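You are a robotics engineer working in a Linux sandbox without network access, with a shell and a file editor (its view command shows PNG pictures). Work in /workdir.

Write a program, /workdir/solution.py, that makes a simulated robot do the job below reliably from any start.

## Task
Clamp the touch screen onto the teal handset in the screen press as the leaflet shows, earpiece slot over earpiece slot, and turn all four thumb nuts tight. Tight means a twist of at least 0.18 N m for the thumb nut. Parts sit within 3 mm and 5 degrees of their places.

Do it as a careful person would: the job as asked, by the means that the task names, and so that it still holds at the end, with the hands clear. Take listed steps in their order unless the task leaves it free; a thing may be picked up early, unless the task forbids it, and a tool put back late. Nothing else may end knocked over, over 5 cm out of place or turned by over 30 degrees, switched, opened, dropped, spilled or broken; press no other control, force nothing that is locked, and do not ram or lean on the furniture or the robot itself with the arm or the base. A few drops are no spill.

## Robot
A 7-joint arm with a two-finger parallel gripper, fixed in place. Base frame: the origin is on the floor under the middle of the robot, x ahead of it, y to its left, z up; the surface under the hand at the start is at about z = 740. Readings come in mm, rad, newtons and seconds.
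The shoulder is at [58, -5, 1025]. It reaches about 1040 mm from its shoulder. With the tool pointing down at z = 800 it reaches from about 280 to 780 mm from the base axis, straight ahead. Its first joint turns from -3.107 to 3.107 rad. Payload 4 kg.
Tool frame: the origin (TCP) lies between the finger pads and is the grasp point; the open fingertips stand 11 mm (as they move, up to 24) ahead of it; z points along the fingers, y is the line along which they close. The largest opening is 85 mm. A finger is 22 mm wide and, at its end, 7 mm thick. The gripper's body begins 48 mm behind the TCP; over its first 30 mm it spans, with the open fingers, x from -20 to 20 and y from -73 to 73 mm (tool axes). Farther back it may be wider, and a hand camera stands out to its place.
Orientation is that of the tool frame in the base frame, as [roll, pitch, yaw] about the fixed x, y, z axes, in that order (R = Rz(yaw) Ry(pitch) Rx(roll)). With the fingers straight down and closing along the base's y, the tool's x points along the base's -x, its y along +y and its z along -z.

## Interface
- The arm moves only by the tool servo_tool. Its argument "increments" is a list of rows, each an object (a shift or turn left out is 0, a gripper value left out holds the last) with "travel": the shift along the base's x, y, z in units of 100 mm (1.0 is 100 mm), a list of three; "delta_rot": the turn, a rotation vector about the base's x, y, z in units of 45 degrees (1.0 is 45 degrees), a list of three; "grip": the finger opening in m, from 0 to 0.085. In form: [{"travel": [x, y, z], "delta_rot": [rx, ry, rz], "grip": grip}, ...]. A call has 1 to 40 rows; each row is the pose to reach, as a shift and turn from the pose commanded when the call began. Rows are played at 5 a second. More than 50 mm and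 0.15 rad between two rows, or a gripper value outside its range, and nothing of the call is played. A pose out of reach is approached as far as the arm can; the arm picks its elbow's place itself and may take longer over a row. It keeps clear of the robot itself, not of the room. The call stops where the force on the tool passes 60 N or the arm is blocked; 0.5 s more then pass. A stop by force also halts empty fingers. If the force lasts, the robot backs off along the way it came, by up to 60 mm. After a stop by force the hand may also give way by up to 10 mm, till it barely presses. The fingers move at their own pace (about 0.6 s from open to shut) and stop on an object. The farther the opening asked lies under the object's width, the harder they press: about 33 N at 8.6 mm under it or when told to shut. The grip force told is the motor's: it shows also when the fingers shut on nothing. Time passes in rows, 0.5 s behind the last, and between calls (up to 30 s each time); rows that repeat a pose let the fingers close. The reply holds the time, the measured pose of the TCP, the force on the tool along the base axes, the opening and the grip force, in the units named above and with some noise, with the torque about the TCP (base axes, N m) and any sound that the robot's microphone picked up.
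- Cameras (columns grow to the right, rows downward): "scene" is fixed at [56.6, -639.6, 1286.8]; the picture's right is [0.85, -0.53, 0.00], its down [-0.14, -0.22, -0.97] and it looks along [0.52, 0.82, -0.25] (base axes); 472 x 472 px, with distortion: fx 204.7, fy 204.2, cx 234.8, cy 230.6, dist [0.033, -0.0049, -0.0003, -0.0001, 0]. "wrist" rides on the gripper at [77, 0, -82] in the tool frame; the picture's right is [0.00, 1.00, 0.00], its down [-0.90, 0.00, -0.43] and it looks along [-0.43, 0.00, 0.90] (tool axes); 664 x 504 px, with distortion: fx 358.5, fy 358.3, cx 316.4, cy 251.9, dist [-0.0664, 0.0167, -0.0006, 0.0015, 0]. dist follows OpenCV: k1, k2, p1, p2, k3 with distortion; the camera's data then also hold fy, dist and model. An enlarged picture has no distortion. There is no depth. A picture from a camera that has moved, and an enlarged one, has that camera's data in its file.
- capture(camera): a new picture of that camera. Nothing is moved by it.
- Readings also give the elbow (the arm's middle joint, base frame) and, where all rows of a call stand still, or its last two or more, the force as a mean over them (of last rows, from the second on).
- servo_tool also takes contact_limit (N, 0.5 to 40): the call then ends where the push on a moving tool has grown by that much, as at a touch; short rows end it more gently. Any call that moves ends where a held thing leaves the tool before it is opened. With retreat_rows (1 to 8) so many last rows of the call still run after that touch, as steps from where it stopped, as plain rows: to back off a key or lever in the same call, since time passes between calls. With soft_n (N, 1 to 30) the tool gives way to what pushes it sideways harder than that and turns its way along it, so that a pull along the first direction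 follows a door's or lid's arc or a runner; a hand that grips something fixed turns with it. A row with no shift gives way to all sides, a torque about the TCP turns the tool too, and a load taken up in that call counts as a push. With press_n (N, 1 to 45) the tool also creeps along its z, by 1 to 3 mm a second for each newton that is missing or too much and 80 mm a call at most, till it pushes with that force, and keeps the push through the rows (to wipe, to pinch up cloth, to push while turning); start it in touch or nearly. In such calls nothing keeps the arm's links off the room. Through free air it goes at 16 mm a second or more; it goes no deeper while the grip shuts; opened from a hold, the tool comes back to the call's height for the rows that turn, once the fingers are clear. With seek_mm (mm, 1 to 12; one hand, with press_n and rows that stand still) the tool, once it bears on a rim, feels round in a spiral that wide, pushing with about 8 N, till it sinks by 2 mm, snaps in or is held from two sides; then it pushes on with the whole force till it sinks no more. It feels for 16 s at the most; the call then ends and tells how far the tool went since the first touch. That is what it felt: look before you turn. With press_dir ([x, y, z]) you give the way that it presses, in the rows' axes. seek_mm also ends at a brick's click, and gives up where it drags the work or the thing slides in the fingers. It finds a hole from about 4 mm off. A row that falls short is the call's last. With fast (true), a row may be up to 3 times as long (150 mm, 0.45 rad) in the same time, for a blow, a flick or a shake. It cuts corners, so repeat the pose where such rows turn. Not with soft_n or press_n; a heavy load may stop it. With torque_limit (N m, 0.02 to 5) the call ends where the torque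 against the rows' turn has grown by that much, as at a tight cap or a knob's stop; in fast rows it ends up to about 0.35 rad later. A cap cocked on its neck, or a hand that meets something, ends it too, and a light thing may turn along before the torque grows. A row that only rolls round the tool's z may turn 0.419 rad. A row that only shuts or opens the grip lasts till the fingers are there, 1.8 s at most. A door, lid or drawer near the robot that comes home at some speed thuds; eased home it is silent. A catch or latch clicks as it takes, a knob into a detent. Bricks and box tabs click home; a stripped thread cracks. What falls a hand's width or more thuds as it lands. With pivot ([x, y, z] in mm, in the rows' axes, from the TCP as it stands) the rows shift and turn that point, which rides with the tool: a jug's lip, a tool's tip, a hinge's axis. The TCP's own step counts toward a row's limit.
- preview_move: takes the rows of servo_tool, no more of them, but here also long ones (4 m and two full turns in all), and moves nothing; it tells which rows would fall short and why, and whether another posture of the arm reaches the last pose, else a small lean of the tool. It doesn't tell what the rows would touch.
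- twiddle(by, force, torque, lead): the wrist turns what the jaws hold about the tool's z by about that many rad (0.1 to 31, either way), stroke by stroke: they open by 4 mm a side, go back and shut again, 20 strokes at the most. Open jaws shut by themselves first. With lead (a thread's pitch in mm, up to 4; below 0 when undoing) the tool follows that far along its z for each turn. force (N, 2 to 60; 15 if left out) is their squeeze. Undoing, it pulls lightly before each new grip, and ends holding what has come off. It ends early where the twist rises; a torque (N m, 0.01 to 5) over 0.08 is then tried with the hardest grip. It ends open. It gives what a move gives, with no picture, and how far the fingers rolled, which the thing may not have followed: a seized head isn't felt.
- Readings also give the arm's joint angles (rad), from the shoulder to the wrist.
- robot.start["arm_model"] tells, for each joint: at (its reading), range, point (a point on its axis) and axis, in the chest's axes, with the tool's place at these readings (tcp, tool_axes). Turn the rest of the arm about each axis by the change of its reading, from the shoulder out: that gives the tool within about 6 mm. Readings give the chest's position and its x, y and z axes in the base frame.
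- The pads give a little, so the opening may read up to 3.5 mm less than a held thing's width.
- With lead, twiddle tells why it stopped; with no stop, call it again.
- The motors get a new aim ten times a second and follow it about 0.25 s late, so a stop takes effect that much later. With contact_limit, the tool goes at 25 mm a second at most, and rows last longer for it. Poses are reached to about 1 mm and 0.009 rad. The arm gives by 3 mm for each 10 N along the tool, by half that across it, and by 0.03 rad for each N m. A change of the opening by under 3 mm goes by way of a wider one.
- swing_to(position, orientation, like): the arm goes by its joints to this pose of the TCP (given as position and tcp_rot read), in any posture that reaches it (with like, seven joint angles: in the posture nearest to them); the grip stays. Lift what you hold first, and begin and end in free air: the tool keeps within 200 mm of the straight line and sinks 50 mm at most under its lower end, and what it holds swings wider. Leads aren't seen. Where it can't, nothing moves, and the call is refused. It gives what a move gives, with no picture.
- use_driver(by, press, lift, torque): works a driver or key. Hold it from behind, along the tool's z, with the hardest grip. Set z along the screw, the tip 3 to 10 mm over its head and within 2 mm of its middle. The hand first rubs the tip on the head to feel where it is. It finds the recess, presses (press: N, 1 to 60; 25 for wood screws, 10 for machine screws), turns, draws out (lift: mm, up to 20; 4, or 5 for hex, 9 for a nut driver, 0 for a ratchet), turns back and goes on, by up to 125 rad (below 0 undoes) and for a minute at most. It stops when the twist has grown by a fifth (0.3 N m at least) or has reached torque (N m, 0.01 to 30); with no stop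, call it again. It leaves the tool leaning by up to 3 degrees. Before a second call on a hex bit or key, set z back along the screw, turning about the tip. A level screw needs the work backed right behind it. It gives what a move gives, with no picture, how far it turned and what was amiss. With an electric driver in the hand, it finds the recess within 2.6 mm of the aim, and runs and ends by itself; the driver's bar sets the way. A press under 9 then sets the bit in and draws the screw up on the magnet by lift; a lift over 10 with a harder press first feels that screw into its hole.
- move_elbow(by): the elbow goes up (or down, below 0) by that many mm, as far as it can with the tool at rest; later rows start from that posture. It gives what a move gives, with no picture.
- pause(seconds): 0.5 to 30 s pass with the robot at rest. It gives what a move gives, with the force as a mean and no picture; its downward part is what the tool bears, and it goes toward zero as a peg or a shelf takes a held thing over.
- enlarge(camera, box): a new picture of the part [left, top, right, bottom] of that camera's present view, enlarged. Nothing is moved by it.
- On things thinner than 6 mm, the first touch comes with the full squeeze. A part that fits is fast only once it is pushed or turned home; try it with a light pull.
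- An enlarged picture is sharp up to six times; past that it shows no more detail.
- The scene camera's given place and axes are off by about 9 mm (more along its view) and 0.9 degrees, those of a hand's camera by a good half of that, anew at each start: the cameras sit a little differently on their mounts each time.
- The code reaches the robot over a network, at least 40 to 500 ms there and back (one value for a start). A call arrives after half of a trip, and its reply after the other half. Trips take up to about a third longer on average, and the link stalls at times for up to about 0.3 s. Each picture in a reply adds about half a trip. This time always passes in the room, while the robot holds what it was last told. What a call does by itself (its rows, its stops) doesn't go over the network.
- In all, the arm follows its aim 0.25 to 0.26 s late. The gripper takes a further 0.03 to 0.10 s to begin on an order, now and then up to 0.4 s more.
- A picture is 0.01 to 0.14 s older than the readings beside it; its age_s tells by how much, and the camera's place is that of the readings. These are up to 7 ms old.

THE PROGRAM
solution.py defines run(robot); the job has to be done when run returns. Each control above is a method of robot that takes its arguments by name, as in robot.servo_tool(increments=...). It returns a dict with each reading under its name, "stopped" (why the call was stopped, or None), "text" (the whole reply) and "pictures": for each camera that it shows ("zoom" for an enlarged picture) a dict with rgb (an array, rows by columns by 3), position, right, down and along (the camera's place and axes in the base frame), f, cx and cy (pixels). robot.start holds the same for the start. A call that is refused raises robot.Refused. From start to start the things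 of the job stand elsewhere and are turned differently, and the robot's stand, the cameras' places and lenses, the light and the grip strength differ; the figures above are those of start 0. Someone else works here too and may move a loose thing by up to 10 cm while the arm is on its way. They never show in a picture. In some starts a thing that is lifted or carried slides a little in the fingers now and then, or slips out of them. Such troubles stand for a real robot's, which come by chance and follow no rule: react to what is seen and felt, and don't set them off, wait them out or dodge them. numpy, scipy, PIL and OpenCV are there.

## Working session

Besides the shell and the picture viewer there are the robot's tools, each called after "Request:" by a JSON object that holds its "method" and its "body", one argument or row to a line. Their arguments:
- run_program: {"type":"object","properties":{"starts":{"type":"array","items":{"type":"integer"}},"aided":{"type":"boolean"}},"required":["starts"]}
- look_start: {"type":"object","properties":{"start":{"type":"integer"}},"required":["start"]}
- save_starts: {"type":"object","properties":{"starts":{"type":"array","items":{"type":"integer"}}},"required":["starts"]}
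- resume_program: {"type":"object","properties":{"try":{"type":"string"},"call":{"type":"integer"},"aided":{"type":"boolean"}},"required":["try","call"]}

Start 0 reads:
clock: 0.0
position: [455.2, 129.1, 1034.7]
tcp_rot: [3.142, 0.0, -3.142]
ft_force: [-0.2, 0.8, -0.3]
torque: [-0.01, -0.02, -0.03]
width: 85.2
gripper_force: 0.0
joint angles: [-0.326, 0.414, -0.934, 1.553, 0.339, 1.346, 2.498]
elbow: [215.1, -61.1, 1411.6]
chest position: [-0.1, -0.0, 1024.8]
chest axes: [[1.0, 0.0, 0.0], [0.0, 1.0, 0.0], [0.0, 0.0, 1.0]]
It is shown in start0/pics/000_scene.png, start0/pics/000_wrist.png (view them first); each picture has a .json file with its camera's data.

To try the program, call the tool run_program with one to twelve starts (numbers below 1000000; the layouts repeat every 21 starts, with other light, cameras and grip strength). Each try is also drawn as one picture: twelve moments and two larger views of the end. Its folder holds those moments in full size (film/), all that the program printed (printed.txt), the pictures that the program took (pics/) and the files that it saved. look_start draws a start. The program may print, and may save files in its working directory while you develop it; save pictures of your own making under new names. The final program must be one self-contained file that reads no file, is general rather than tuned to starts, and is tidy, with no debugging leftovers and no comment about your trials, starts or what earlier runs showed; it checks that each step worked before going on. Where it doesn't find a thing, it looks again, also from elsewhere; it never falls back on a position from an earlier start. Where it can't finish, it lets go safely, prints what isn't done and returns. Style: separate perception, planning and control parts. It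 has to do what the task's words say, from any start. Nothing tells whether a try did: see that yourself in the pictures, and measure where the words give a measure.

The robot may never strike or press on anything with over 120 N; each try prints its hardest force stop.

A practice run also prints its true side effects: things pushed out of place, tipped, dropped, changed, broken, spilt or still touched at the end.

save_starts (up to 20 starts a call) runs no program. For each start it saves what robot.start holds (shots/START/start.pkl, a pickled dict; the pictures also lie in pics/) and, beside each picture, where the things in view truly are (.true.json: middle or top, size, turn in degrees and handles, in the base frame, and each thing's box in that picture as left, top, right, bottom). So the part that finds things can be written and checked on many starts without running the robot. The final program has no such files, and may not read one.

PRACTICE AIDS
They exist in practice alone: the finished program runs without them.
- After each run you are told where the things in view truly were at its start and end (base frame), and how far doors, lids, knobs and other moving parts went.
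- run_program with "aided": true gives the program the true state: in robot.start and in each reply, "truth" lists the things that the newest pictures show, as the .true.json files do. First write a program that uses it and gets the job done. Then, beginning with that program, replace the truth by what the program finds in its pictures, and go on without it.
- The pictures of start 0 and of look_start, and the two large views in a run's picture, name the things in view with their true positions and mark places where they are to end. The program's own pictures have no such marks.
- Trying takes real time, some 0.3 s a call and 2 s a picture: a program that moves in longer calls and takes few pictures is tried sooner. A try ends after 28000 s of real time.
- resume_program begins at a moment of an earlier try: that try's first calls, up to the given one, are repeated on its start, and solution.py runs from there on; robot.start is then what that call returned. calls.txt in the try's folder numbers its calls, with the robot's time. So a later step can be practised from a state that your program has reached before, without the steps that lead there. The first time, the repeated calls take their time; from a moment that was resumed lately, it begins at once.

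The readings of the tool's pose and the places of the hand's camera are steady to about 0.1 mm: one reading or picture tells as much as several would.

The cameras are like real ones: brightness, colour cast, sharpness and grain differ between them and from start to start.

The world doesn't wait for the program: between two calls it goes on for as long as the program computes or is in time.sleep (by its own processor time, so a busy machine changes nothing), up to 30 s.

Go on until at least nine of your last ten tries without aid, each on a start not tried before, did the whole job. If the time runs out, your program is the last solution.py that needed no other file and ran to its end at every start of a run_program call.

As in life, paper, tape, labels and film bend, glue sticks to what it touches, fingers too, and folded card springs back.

```bash
cd /workdir; ls -laR . | head -50; cat start0/pics/*.json; nproc; free -g; python3 -V
```

```text
.:
total 16
drwxr-xr-x  4 agent agent 4096 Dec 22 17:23 .
drwxr-xr-x 22 root  root  4096 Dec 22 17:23 ..
drwxr-xr-x  2 agent agent 4096 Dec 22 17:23 pics
drwxr-xr-x  3 agent agent 4096 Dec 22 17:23 start0

./pics:
total 8
drwxr-xr-x 2 agent agent 4096 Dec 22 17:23 .
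drwxr-xr-x 4 agent agent 4096 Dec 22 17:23 ..

./start0:
total 12
drwxr-xr-x 3 agent agent 4096 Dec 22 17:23 .
drwxr-xr-x 4 agent agent 4096 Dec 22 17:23 ..
drwxr-xr-x 2 agent agent 4096 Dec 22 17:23 pics

./start0/pics:
total 708
drwxr-xr-x 2 agent agent   4096 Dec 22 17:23 .
drwxr-xr-x 3 agent agent   4096 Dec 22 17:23 ..
-rw-r--r-- 1 agent agent    273 Jan  1  1970 000_scene.json
-rw-r--r-- 1 agent agent 297071 Jan  1  1970 000_scene.png
-rw-r--r-- 1 agent agent    273 Jan  1  1970 000_wrist.json
-rw-r--r-- 1 agent agent 407009 Jan  1  1970 000_wrist.png
{"position": [56.6, -639.6, 1286.8], "right": [0.8458, -0.5335, 0.0], "down": [-0.1357, -0.2151, -0.9671], "along": [0.516, 0.818, -0.2543], "f": 204.7, "cx": 234.8, "cy": 230.6, "fy": 204.2, "dist": [0.033, -0.0049, -0.0003, -0.0001, 0], "model": "radial", "age_s": 0.053}{"position": [378.7, 129.4, 1116.4], "right": [-0.0001, 1.0, 0.0003], "down": [0.9023, -0.0001, 0.4311], "along": [0.4311, 0.0004, -0.9023], "f": 358.5, "cx": 316.4, "cy": 251.9, "fy": 358.3, "dist": [-0.0664, 0.0167, -0.0006, 0.0015, 0], "model": "radial", "age_s": 0.025}2
               total        used        free      shared  buff/cache   available
Mem:               3           0           3           0           0           3
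Swap:              0           0           0
Python 3.13.15
```

View /workdir/start0/pics/000_scene.png

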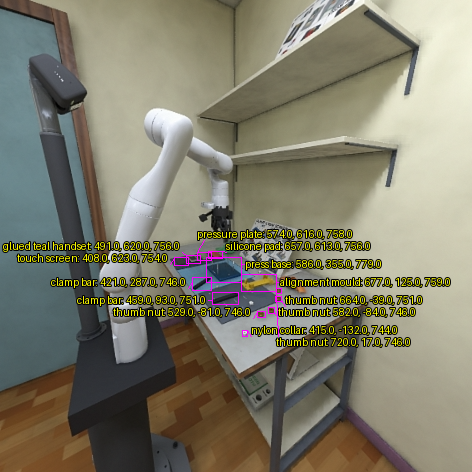

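View /workdir/start0/pics/000_wrist.png

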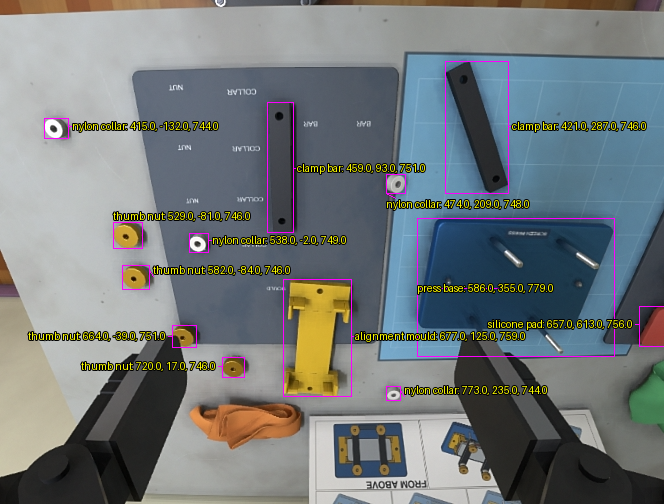

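Request:
{"method": "save_starts", "body": {
  "starts": [0,1,2,3,4,5,6,7,8,9,10,11,12,13,14,15,16,17,18,19]
}}

```text
shots/0: start.pkl, pics/000_scene.true.json, pics/000_wrist.true.json
shots/1: start.pkl, pics/000_scene.true.json, pics/000_wrist.true.json
shots/2: start.pkl, pics/000_scene.true.json, pics/000_wrist.true.json
shots/3: start.pkl, pics/000_scene.true.json, pics/000_wrist.true.json
shots/4: start.pkl, pics/000_scene.true.json, pics/000_wrist.true.json
shots/5: start.pkl, pics/000_scene.true.json, pics/000_wrist.true.json
shots/6: start.pkl, pics/000_scene.true.json, pics/000_wrist.true.json
shots/7: start.pkl, pics/000_scene.true.json, pics/000_wrist.true.json
shots/8: start.pkl, pics/000_scene.true.json, pics/000_wrist.true.json
shots/9: start.pkl, pics/000_scene.true.json, pics/000_wrist.true.json
shots/10: start.pkl, pics/000_scene.true.json, pics/000_wrist.true.json
shots/11: start.pkl, pics/000_scene.true.json, pics/000_wrist.true.json
shots/12: start.pkl, pics/000_scene.true.json, pics/000_wrist.true.json
shots/13: start.pkl, pics/000_scene.true.json, pics/000_wrist.true.json
shots/14: start.pkl, pics/000_scene.true.json, pics/000_wrist.true.json
shots/15: start.pkl, pics/000_scene.true.json, pics/000_wrist.true.json
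shots/16: start.pkl, pics/000_scene.true.json, pics/000_wrist.true.json
shots/17: start.pkl, pics/000_scene.true.json, pics/000_wrist.true.json
shots/18: start.pkl, pics/000_scene.true.json, pics/000_wrist.true.json
shots/19: start.pkl, pics/000_scene.true.json, pics/000_wrist.true.json
```

Request:
{"method": "look_start", "body": {
  "start": 1
}}

```text
clock: 0.0
position: [441.0, 243.2, 1059.4]
tcp_rot: [3.141, 0.0, -3.141]
ft_force: [-0.1, 0.2, 0.1]
torque: [0.04, -0.02, 0.0]
width: 85.2
gripper_force: 0.1
joint angles: [0.325, 0.37, -0.358, 1.382, 0.129, 1.412, 2.461]
elbow: [203.7, 42.0, 1419.8]
chest position: [0.2, 0.0, 1024.8]
chest axes: [[1.0, 0.0, 0.0], [0.0, 1.0, 0.0], [0.0, 0.0, 1.0]]
pictures: runs/002_start1/pics/000_scene.png, runs/002_start1/pics/000_wrist.png
```

```bash
cd /workdir; cat shots/0/pics/000_wrist.true.json; echo; cat shots/0/pics/000_scene.true.json; echo; python3 -c "
import pickle
d=pickle.load(open('shots/0/start.pkl','rb'))
for k,v in d.items():
    if k=='pictures':
        for c,p in v.items(): print(c,{a:(b if a!='rgb' else b.shape) for a,b in p.items()})
    else: print(k,repr(v))
"; ls shots/0 shots/0/pics; pip list 2>/dev/null
```

```text
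{"time_s": 0.0, "things": [{"name": "press base", "centre": [586.0, 355.0, 779.0], "size": [200.0, 140.0, 78.0], "yaw": -92.0, "tilt": 0, "foot_top_z": [740.0, 818.0], "box": [417, 218, 614, 356]}, {"name": "alignment mould", "centre": [677.0, 125.0, 759.0], "size": [174.0, 70.0, 28.0], "yaw": 175.0, "tilt": 0, "foot_top_z": [745.0, 773.0], "box": [283, 279, 351, 396]}, {"name": "glued teal handset", "centre": [491.0, 620.0, 756.0], "size": [126.0, 58.0, 7.0], "yaw": -92.0, "tilt": 0, "foot_top_z": [753.0, 760.0]}, {"name": "touch screen", "centre": [408.0, 623.0, 754.0], "size": [126.0, 58.0, 3.0], "yaw": -92.0, "tilt": 0, "foot_top_z": [753.0, 756.0]}, {"name": "silicone pad", "centre": [657.0, 613.0, 756.0], "size": [126.0, 58.0, 6.0], "yaw": -92.0, "tilt": 0, "foot_top_z": [753.0, 759.0], "box": [639, 306, 669, 346]}, {"name": "pressure plate", "centre": [574.0, 616.0, 758.0], "size": [126.0, 58.0, 10.0], "yaw": -92.0, "tilt": 0, "foot_top_z": [753.0, 763.0]}, {"name": "clamp bar", "centre": [421.0, 287.0, 746.0], "size": [20.0, 128.0, 12.0], "yaw": -62.0, "tilt": 0, "foot_top_z": [740.0, 752.0], "box": [445, 61, 508, 193]}, {"name": "clamp bar", "centre": [459.0, 93.0, 751.0], "size": [20.0, 128.0, 12.0], "yaw": 89.0, "tilt": 0, "foot_top_z": [745.0, 757.0], "box": [267, 102, 293, 232]}, {"name": "nylon collar", "centre": [415.0, -132.0, 744.0], "size": [18.0, 18.0, 9.0], "yaw": -102.0, "tilt": 0, "foot_top_z": [740.0, 749.0], "box": [44, 118, 68, 138]}, {"name": "nylon collar", "centre": [538.0, -2.0, 749.0], "size": [18.0, 18.0, 9.0], "yaw": 169.0, "tilt": 0, "foot_top_z": [745.0, 754.0], "box": [189, 233, 208, 252]}, {"name": "nylon collar", "centre": [474.0, 209.0, 748.0], "size": [18.0, 18.0, 9.0], "yaw": 121.0, "tilt": 27, "foot_top_z": [738.0, 757.0], "box":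 [386, 174, 405, 193]}, {"name": "nylon collar", "centre": [773.0, 235.0, 744.0], "size": [18.0, 18.0, 9.0], "yaw": 27.0, "tilt": 0, "foot_top_z": [740.0, 749.0], "box": [386, 386, 400, 400]}, {"name": "thumb nut", "centre": [529.0, -81.0, 746.0], "size": [28.0, 28.0, 13.0], "yaw": 172.0, "tilt": 0, "foot_top_z": [740.0, 753.0], "box": [113, 222, 142, 248]}, {"name": "thumb nut", "centre": [582.0, -84.0, 746.0], "size": [28.0, 28.0, 13.0], "yaw": 135.0, "tilt": 0, "foot_top_z": [740.0, 753.0], "box": [122, 265, 149, 289]}, {"name": "thumb nut", "centre": [664.0, -39.0, 751.0], "size": [28.0, 28.0, 13.0], "yaw": 37.0, "tilt": 0, "foot_top_z": [745.0, 758.0], "box": [172, 325, 196, 347]}, {"name": "thumb nut", "centre": [720.0, 17.0, 746.0], "size": [28.0, 28.0, 13.0], "yaw": -144.0, "tilt": 0, "foot_top_z": [740.0, 753.0], "box": [222, 357, 244, 377]}]}
{"time_s": 0.0, "things": [{"name": "press base", "centre": [586.0, 355.0, 779.0], "size": [200.0, 140.0, 78.0], "yaw": -92.0, "tilt": 0, "foot_top_z": [740.0, 818.0], "box": [206, 257, 241, 282]}, {"name": "alignment mould", "centre": [677.0, 125.0, 759.0], "size": [174.0, 70.0, 28.0], "yaw": 175.0, "tilt": 0, "foot_top_z": [745.0, 773.0], "box": [241, 274, 276, 291]}, {"name": "glued teal handset", "centre": [491.0, 620.0, 756.0], "size": [126.0, 58.0, 7.0], "yaw": -92.0, "tilt": 0, "foot_top_z": [753.0, 760.0], "box": [186, 255, 200, 263]}, {"name": "touch screen", "centre": [408.0, 623.0, 754.0], "size": [126.0, 58.0, 3.0], "yaw": -92.0, "tilt": 0, "foot_top_z": [753.0, 756.0], "box": [174, 257, 188, 265]}, {"name": "silicone pad", "centre": [657.0, 613.0, 756.0], "size": [126.0, 58.0, 6.0], "yaw": -92.0, "tilt": 0, "foot_top_z": [753.0, 759.0], "box": [208, 251, 222, 258]}, {"name": "pressure plate", "centre": [574.0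, 616.0, 758.0], "size": [126.0, 58.0, 10.0], "yaw": -92.0, "tilt": 0, "foot_top_z": [753.0, 763.0], "box": [197, 252, 211, 260]}, {"name": "clamp bar", "centre": [421.0, 287.0, 746.0], "size": [20.0, 128.0, 12.0], "yaw": -62.0, "tilt": 0, "foot_top_z": [740.0, 752.0], "box": [192, 277, 211, 290]}, {"name": "clamp bar", "centre": [459.0, 93.0, 751.0], "size": [20.0, 128.0, 12.0], "yaw": 89.0, "tilt": 0, "foot_top_z": [745.0, 757.0], "box": [212, 292, 238, 304]}, {"name": "nylon collar", "centre": [415.0, -132.0, 744.0], "size": [18.0, 18.0, 9.0], "yaw": -102.0, "tilt": 0, "foot_top_z": [740.0, 749.0], "box": [242, 330, 247, 336]}, {"name": "nylon collar", "centre": [538.0, -2.0, 749.0], "size": [18.0, 18.0, 9.0], "yaw": 169.0, "tilt": 0, "foot_top_z": [745.0, 754.0]}, {"name": "nylon collar", "centre": [474.0, 209.0, 748.0], "size": [18.0, 18.0, 9.0], "yaw": 121.0, "tilt": 27, "foot_top_z": [738.0, 757.0]}, {"name": "nylon collar", "centre": [773.0, 235.0, 744.0], "size": [18.0, 18.0, 9.0], "yaw": 27.0, "tilt": 0, "foot_top_z": [740.0, 749.0]}, {"name": "thumb nut", "centre": [529.0, -81.0, 746.0], "size": [28.0, 28.0, 13.0], "yaw": 172.0, "tilt": 0, "foot_top_z": [740.0, 753.0], "box": [257, 311, 265, 317]}, {"name": "thumb nut", "centre": [582.0, -84.0, 746.0], "size": [28.0, 28.0, 13.0], "yaw": 135.0, "tilt": 0, "foot_top_z": [740.0, 753.0], "box": [268, 307, 274, 313]}, {"name": "thumb nut", "centre": [664.0, -39.0, 751.0], "size": [28.0, 28.0, 13.0], "yaw": 37.0, "tilt": 0, "foot_top_z": [745.0, 758.0], "box": [275, 296, 281, 301]}, {"name": "thumb nut", "centre": [720.0, 17.0, 746.0], "size": [28.0, 28.0, 13.0], "yaw": -144.0, "tilt": 0, "foot_top_z": [740.0, 753.0], "box": [276, 288, 281, 293]}]}
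stopped None
text 'clock: 0.0\nposition: [455.2, 129.1, 1034.7]\ntcp_rot: [3.142, 0.0, -3.142]\nft_force: [-0.2, 0.8, -0.3]\ntorque: [-0.01, -0.02, -0.03]\nwidth: 85.2\ngripper_force: 0.0\njoint angles: [-0.326, 0.414, -0.934, 1.553, 0.339, 1.346, 2.498]\nelbow: [215.1, -61.1, 1411.6]\nchest position: [-0.1, -0.0, 1024.8]\nchest axes: [[1.0, 0.0, 0.0], [0.0, 1.0, 0.0], [0.0, 0.0, 1.0]]'
clock 0.0
position [455.2, 129.1, 1034.7]
tcp_rot [3.142, 0.0, -3.142]
ft_force [-0.2, 0.8, -0.3]
torque [-0.01, -0.02, -0.03]
width 85.2
gripper_force 0.0
joint angles [-0.326, 0.414, -0.934, 1.553, 0.339, 1.346, 2.498]
elbow [215.1, -61.1, 1411.6]
chest position [-0.1, -0.0, 1024.8]
chest axes [[1.0, 0.0, 0.0], [0.0, 1.0, 0.0], [0.0, 0.0, 1.0]]
scene {'position': array([  56.6, -639.6, 1286.8]), 'right': array([ 0.8458, -0.5335,  0.    ]), 'down': array([-0.1357, -0.2151, -0.9671]), 'along': array([ 0.516 ,  0.818 , -0.2543]), 'f': 204.7, 'cx': 234.8, 'cy': 230.6, 'fy': 204.2, 'dist': array([ 0.033 , -0.0049, -0.0003, -0.0001,  0.    ]), 'model': 'radial', 'age_s': 0.053, 'rgb': (472, 472, 3)}
wrist {'position': array([ 378.7,  129.4, 1116.4]), 'right': array([-1.e-04,  1.e+00,  3.e-04]), 'down': array([ 9.023e-01, -1.000e-04,  4.311e-01]), 'along': array([ 4.311e-01,  4.000e-04, -9.023e-01]), 'f': 358.5, 'cx': 316.4, 'cy': 251.9, 'fy': 358.3, 'dist': array([-0.0664,  0.0167, -0.0006,  0.0015,  0.    ]), 'model': 'radial', 'age_s': 0.025, 'rgb': (504, 664, 3)}
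arm_model {'at': [-0.32655, 0.41399, -0.93445, 1.55299, 0.33824, 1.34565, 2.49792], 'range': [[-3.05433, 3.05433], [-2.19911, 2.19911], [-3.05433, 3.05433], [0.03491, 2.53073], [-3.05433, 3.05433], [-2.04204, 2.04204], [-3.05433, 3.05433]], 'point': [[60.0, 0.0, -128.4], [58.3, -5.1, 0.0], [136.4, -38.3, 192.6], [213.3, -60.3, 387.3], [372.6, 66.7, 342.9], [455.2, 128.8, 319.3], [455.1, 129.0, 151.9]], 'axis': [[0.0, 0.0, 1.0], [0.3207, 0.9472, 0.0], [-0.381, 0.129, -0.9155], [-0.5068, 0.799, 0.3235], [-0.7799, -0.5849, 0.2227], [-0.6, 0.8, 0.0001], [-0.0004, -0.0004, 1.0]], 'slides': [False, False, False, False, False, False, False], 'tcp': [455.2, 129.0, 9.8], 'tool_axes': [[-1.0, 0.0002, -0.0004], [0.0002, 1.0, 0.0004], [0.0004, 0.0004, -1.0]]}
shots/0:
pics
start.pkl

shots/0/pics:
000_scene.json
000_scene.png
000_scene.true.json
000_wrist.json
000_wrist.png
000_wrist.true.json
```

View /workdir/runs/002_start1/pics/000_wrist.png

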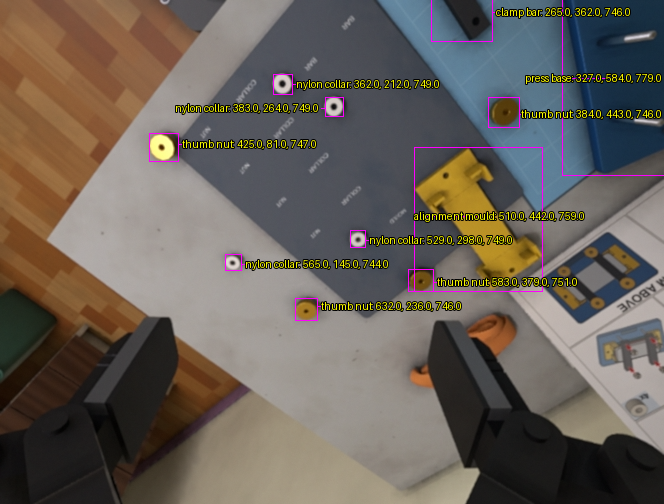

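View /workdir/runs/002_start1/pics/000_scene.png

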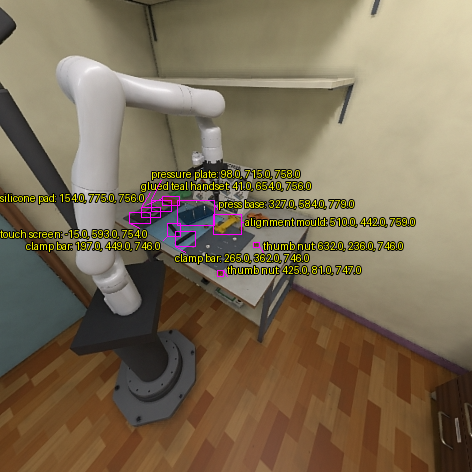

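```bash
cd /workdir; mkdir -p dev view; cat > dev/sheet.py <<'E'
import pickle, numpy as np, cv2, json
for cam in ['wrist','scene']:
  for part in range(2):
    ims=[]
    for s in range(part*10,part*10+10):
        d=pickle.load(open(f'shots/{s}/start.pkl','rb'))
        im=d['pictures'][cam]['rgb'][:,:,::-1].copy()
        im=cv2.resize(im,(498,378) if cam=='wrist' else (472,472),interpolation=cv2.INTER_AREA)
        cv2.putText(im,str(s),(5,25),0,0.9,(0,0,255),2)
        ims.append(im)
    ims+= [np.zeros_like(ims[0])]*2
    cv2.imwrite(f'view/sheet_{cam}{part}.png',np.vstack([np.hstack(ims[i*4:i*4+4]) for i in range(3)]))
for s in range(20):
    d=pickle.load(open(f'shots/{s}/start.pkl','rb'))
    t=json.load(open(f'shots/{s}/pics/000_scene.true.json'))['things']
    print(s,d['position'],d['tcp_rot'],d['chest position'],d['pictures']['wrist']['rgb'].shape,d['pictures']['wrist']['f'],d['pictures']['scene']['position'], d['joint angles'])
    print('   ',[(x['name'][:9],[int(v) for v in x['centre']],int(x['yaw'])) for x in t[:8]], len(t))
E
python3 dev/sheet.py
```

```text
0 [455.2, 129.1, 1034.7] [3.142, 0.0, -3.142] [-0.1, -0.0, 1024.8] (504, 664, 3) 358.5 [  56.6 -639.6 1286.8] [-0.326, 0.414, -0.934, 1.553, 0.339, 1.346, 2.498]
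    [('press bas', [586, 355, 779], -92), ('alignment', [677, 125, 759], 175), ('glued tea', [491, 620, 756], -92), ('touch scr', [408, 623, 754], -92), ('silicone ', [657, 613, 756], -92), ('pressure ', [574, 616, 758], -92), ('clamp bar', [421, 287, 746], -62), ('clamp bar', [459, 93, 751], 89)] 16
1 [441.0, 243.2, 1059.4] [3.141, 0.0, -3.141] [0.2, 0.0, 1024.8] (504, 664, 3) 358.5 [ 401.8 -490.3 1442. ] [0.325, 0.37, -0.358, 1.382, 0.129, 1.412, 2.461]
    [('press bas', [327, 584, 779], -153), ('alignment', [510, 442, 759], 42), ('glued tea', [41, 654, 756], -43), ('touch scr', [-15, 593, 754], -43), ('silicone ', [154, 775, 756], -43), ('pressure ', [98, 715, 758], -43), ('clamp bar', [197, 449, 746], -153), ('clamp bar', [265, 362, 746], -48)] 16
2 [329.5, 320.4, 1075.0] [3.142, 0.0, -3.141] [-0.2, -0.1, 1024.9] (504, 664, 3) 358.5 [ 399.3 -637.9 1286.1] [0.859, 0.26, -0.012, 1.461, 0.002, 1.421, 2.271]
    [('press bas', [388, 457, 779], 134), ('alignment', [656, 269, 759], 123), ('glued tea', [95, 594, 756], -54), ('touch scr', [28, 545, 754], -54), ('silicone ', [229, 692, 756], -54), ('pressure ', [162, 643, 758], -54), ('clamp bar', [230, 347, 746], 27), ('clamp bar', [362, 215, 751], 73)] 16
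3 [487.2, -30.8, 1053.7] [-3.141, 0.002, 3.141] [-0.1, 0.1, 1024.8] (504, 664, 3) 358.5 [ 402.1 -637.6 1288. ] [2.224, -0.836, 1.419, 1.517, 0.836, 1.719, 2.426]
    [('press bas', [426, 531, 779], -43), ('alignment', [310, 382, 754], -112), ('glued tea', [163, 608, 756], -45), ('touch scr', [104, 549, 754], -45), ('silicone ', [280, 726, 756], -45), ('pressure ', [221, 667, 758], -45), ('clamp bar', [507, 336, 751], -31), ('clamp bar', [526, 140, 751], -161)] 14
4 [95.5, 438.8, 1067.7] [-3.142, 0.0, -3.142] [-0.1, 0.1, 1024.7] (504, 664, 3) 358.5 [  53.3  646.2 1438.2] [1.485, 0.314, -0.003, 1.41, 0.0, 1.419, 1.653]
    [('press bas', [344, 442, 779], -1), ('alignment', [712, 419, 758], 157), ('glued tea', [161, 674, 756], -42), ('touch scr', [106, 612, 754], -42), ('silicone ', [271, 798, 756], -42), ('pressure ', [216, 736, 758], -42), ('clamp bar', [470, 303, 751], 115), ('clamp bar', [584, 526, 750], -44)] 16
5 [138.7, 438.4, 996.7] [3.141, 0.0, -3.141] [-0.1, -0.1, 1024.6] (504, 664, 3) 358.5 [ 402.1 -639.  1284. ] [1.4, 0.367, 0.014, 1.566, -0.005, 1.21, 1.758]
    [('press bas', [330, 514, 779], 150), ('alignment', [658, 261, 759], -161), ('glued tea', [77, 616, 756], -43), ('touch scr', [21, 555, 754], -43), ('silicone ', [190, 738, 756], -43), ('pressure ', [134, 677, 758], -43), ('clamp bar', [325, 149, 746], -133), ('clamp bar', [144, 411, 746], 175)] 16
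6 [87.4, 365.9, 1103.8] [-3.142, 0.0, -3.141] [0.1, 0.0, 1024.8] (504, 664, 3) 358.5 [ 401.3 -637.6 1287.3] [1.463, 0.129, -0.033, 1.534, 0.003, 1.478, 1.644]
    [('press bas', [426, 501, 779], 36), ('alignment', [767, 88, 754], -144), ('glued tea', [175, 589, 756], -49), ('touch scr', [112, 534, 754], -49), ('silicone ', [299, 698, 756], -49), ('pressure ', [237, 644, 758], -49), ('clamp bar', [595, 317, 751], -147), ('clamp bar', [267, 380, 746], 41)] 16
7 [161.0, 413.5, 1057.8] [-3.142, 0.0, 3.141] [0.0, -0.0, 1024.8] (504, 664, 3) 358.5 [ 402.9 -639.2 1283.7] [1.335, 0.283, 0.009, 1.485, -0.003, 1.374, 1.817]
    [('press bas', [463, 484, 781], -144), ('alignment', [679, 351, 759], 86), ('glued tea', [111, 652, 756], -52), ('touch scr', [46, 600, 754], -52), ('silicone ', [241, 755, 756], -52), ('pressure ', [176, 703, 758], -52), ('clamp bar', [394, 276, 751], -36), ('clamp bar', [468, 289, 751], -45)] 16
8 [401.8, 223.6, 1085.9] [-3.141, 0.0, 3.141] [0.0, -0.2, 1024.8] (504, 664, 3) 358.5 [ 401.5 -489.6 1293.8] [0.234, 0.265, -0.459, 1.452, 0.117, 1.452, 2.449]
    [('press bas', [440, 418, 779], -129), ('alignment', [671, 377, 758], 125), ('glued tea', [154, 616, 756], -41), ('touch scr', [99, 554, 754], -41), ('silicone ', [263, 742, 756], -41), ('pressure ', [208, 679, 758], -41), ('clamp bar', [467, 290, 751], -45), ('clamp bar', [467, 202, 751], 116)] 16
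9 [444.1, 313.2, 1042.8] [-3.142, 0.0, -3.142] [0.2, 0.1, 1024.8] (504, 664, 3) 358.5 [  58.   647.7 1291.4] [0.63, 0.459, -0.084, 1.272, 0.038, 1.41, 2.429]
    [('press bas', [403, 377, 779], 44), ('alignment', [805, 323, 758], -32), ('glued tea', [210, 618, 756], -44), ('touch scr', [152, 559, 754], -44), ('silicone ', [326, 737, 756], -44), ('pressure ', [268, 678, 758], -44), ('clamp bar', [537, 290, 751], -45), ('clamp bar', [505, 145, 749], -135)] 16
10 [234.2, 395.5, 1027.1] [-3.142, 0.0, 3.142] [-0.1, 0.0, 1024.9] (504, 664, 3) 358.5 [ 398.8  646.6 1437.8] [1.134, 0.316, -0.026, 1.539, 0.009, 1.286, 1.981]
    [('press bas', [491, 479, 779], 47), ('alignment', [787, 305, 759], 41), ('glued tea', [246, 596, 756], -41), ('touch scr', [192, 533, 754], -41), ('silicone ', [354, 722, 756], -41), ('pressure ', [300, 659, 758], -41), ('clamp bar', [590, 175, 751], 117), ('clamp bar', [371, 339, 746], -159)] 14
11 [427.4, 170.2, 1089.4] [-3.141, 0.0, 3.141] [0.1, 0.1, 1024.6] (504, 664, 3) 358.5 [ 224.4 -489.5 1284.1] [0.038, 0.262, -0.525, 1.452, 0.131, 1.463, 2.58]
    [('press bas', [554, 439, 779], 123), ('alignment', [813, 241, 758], 147), ('glued tea', [233, 537, 756], -45), ('touch scr', [175, 479, 754], -45), ('silicone ', [351, 655, 756], -45), ('pressure ', [292, 596, 758], -45), ('clamp bar', [546, -7, 746], -139), ('clamp bar', [318, 334, 746], -166)] 16
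12 [57.2, 456.3, 1037.0] [-3.141, 0.0, -3.141] [-0.0, -0.1, 1024.7] (504, 664, 3) 358.5 [ 397.2  498.9 1437.5] [1.548, 0.367, -0.038, 1.435, 0.014, 1.342, 1.555]
    [('press bas', [380, 501, 779], -51), ('alignment', [610, 299, 759], -45), ('glued tea', [113, 575, 756], -45), ('touch scr', [55, 517, 754], -45), ('silicone ', [230, 693, 756], -45), ('pressure ', [172, 634, 758], -45), ('clamp bar', [452, 308, 751], -81), ('clamp bar', [566, 1, 749], -143)] 16
13 [457.6, 45.3, 1104.6] [-3.142, 0.0, 3.142] [-0.0, 0.2, 1024.8] (504, 664, 3) 358.5 [ 224.6  645.9 1438.7] [-0.73, 0.6, -1.531, 1.407, 0.604, 1.682, 2.426]
    [('press bas', [423, 572, 779], -105), ('alignment', [646, 405, 759], -45), ('glued tea', [146, 682, 756], -38), ('touch scr', [95, 617, 754], -38), ('silicone ', [247, 814, 756], -38), ('pressure ', [196, 748, 758], -38), ('clamp bar', [548, 377, 751], -162), ('clamp bar', [459, 265, 751], -20)] 16
14 [448.9, 100.2, 1105.0] [-3.142, 0.0, 3.14] [0.1, -0.1, 1024.5] (504, 664, 3) 358.5 [ 226.4  494.9 1440.1] [-0.525, 0.422, -1.197, 1.405, 0.393, 1.574, 2.503]
    [('press bas', [717, 212, 779], -85), ('alignment', [728, -94, 759], -90), ('glued tea', [544, 491, 756], -94), ('touch scr', [461, 497, 754], -94), ('silicone ', [709, 478, 756], -94), ('pressure ', [627, 484, 758], -94), ('clamp bar', [525, 37, 751], 125), ('clamp bar', [502, 231, 746], -164)] 16
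15 [487.0, 241.4, 1073.0] [3.142, 0.0, 3.141] [0.0, 0.1, 1024.8] (504, 664, 3) 358.5 [ 221.9  643.1 1279.4] [0.279, 0.466, -0.398, 1.203, 0.176, 1.506, 2.491]
    [('press bas', [437, 438, 779], -75), ('alignment', [619, 273, 759], 119), ('glued tea', [163, 537, 756], -45), ('touch scr', [104, 479, 754], -45), ('silicone ', [280, 655, 756], -45), ('pressure ', [221, 596, 758], -45), ('clamp bar', [277, 297, 746], 32), ('clamp bar', [364, 174, 750], -134)] 16
16 [47.9, 419.0, 1104.4] [3.141, 0.0, -3.141] [-0.1, 0.0, 1024.7] (504, 664, 3) 358.5 [ 217.9  645.8 1438.1] [1.632, 0.251, 0.049, 1.377, -0.012, 1.513, 1.557]
    [('press bas', [404, 475, 779], -71), ('alignment', [646, 335, 759], -45), ('glued tea', [144, 623, 756], -48), ('touch scr', [82, 568, 754], -48), ('silicone ', [267, 735, 756], -48), ('pressure ', [205, 679, 758], -48), ('clamp bar', [458, 246, 751], -65), ('clamp bar', [249, 367, 746], 38)] 16
17 [203.9, 412.2, 1001.5] [3.141, 0.0, -3.141] [0.3, 0.1, 1024.8] (504, 664, 3) 358.5 [ 401.5 -489.4 1282.9] [1.213, 0.346, -0.026, 1.583, 0.009, 1.215, 1.901]
    [('press bas', [336, 409, 779], 57), ('alignment', [563, 377, 758], 50), ('glued tea', [147, 540, 756], -42), ('touch scr', [91, 479, 754], -42), ('silicone ', [259, 663, 756], -42), ('pressure ', [203, 602, 758], -42), ('clamp bar', [708, 271, 750], -113), ('clamp bar', [433, 258, 749], -69)] 15
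18 [448.2, 102.4, 1047.3] [-3.141, 0.0, 3.142] [-0.0, -0.0, 1024.8] (504, 664, 3) 358.5 [  53.6  495.3 1438.7] [-0.504, 0.433, -1.122, 1.562, 0.394, 1.395, 2.491]
    [('press bas', [459, 449, 779], -139), ('alignment', [696, 200, 759], -100), ('glued tea', [158, 535, 756], -41), ('touch scr', [103, 472, 754], -41), ('silicone ', [267, 660, 756], -41), ('pressure ', [212, 598, 758], -41), ('clamp bar', [593, 395, 748], -59), ('clamp bar', [267, 272, 746], -174)] 16
19 [451.4, 28.7, 1045.2] [-3.141, 0.002, -3.141] [0.0, 0.0, 1024.6] (504, 664, 3) 358.5 [ 397.9  496.2 1438. ] [2.264, -0.759, 1.415, 1.649, 0.749, 1.62, 2.281]
    [('press bas', [386, 545, 779], 128), ('alignment', [575, 335, 759], -45), ('glued tea', [87, 612, 756], -39), ('touch scr', [34, 547, 754], -39), ('silicone ', [192, 740, 756], -39), ('pressure ', [139, 676, 758], -39), ('clamp bar', [467, 319, 751], -135), ('clamp bar', [329, 185, 751], 28)] 16
```

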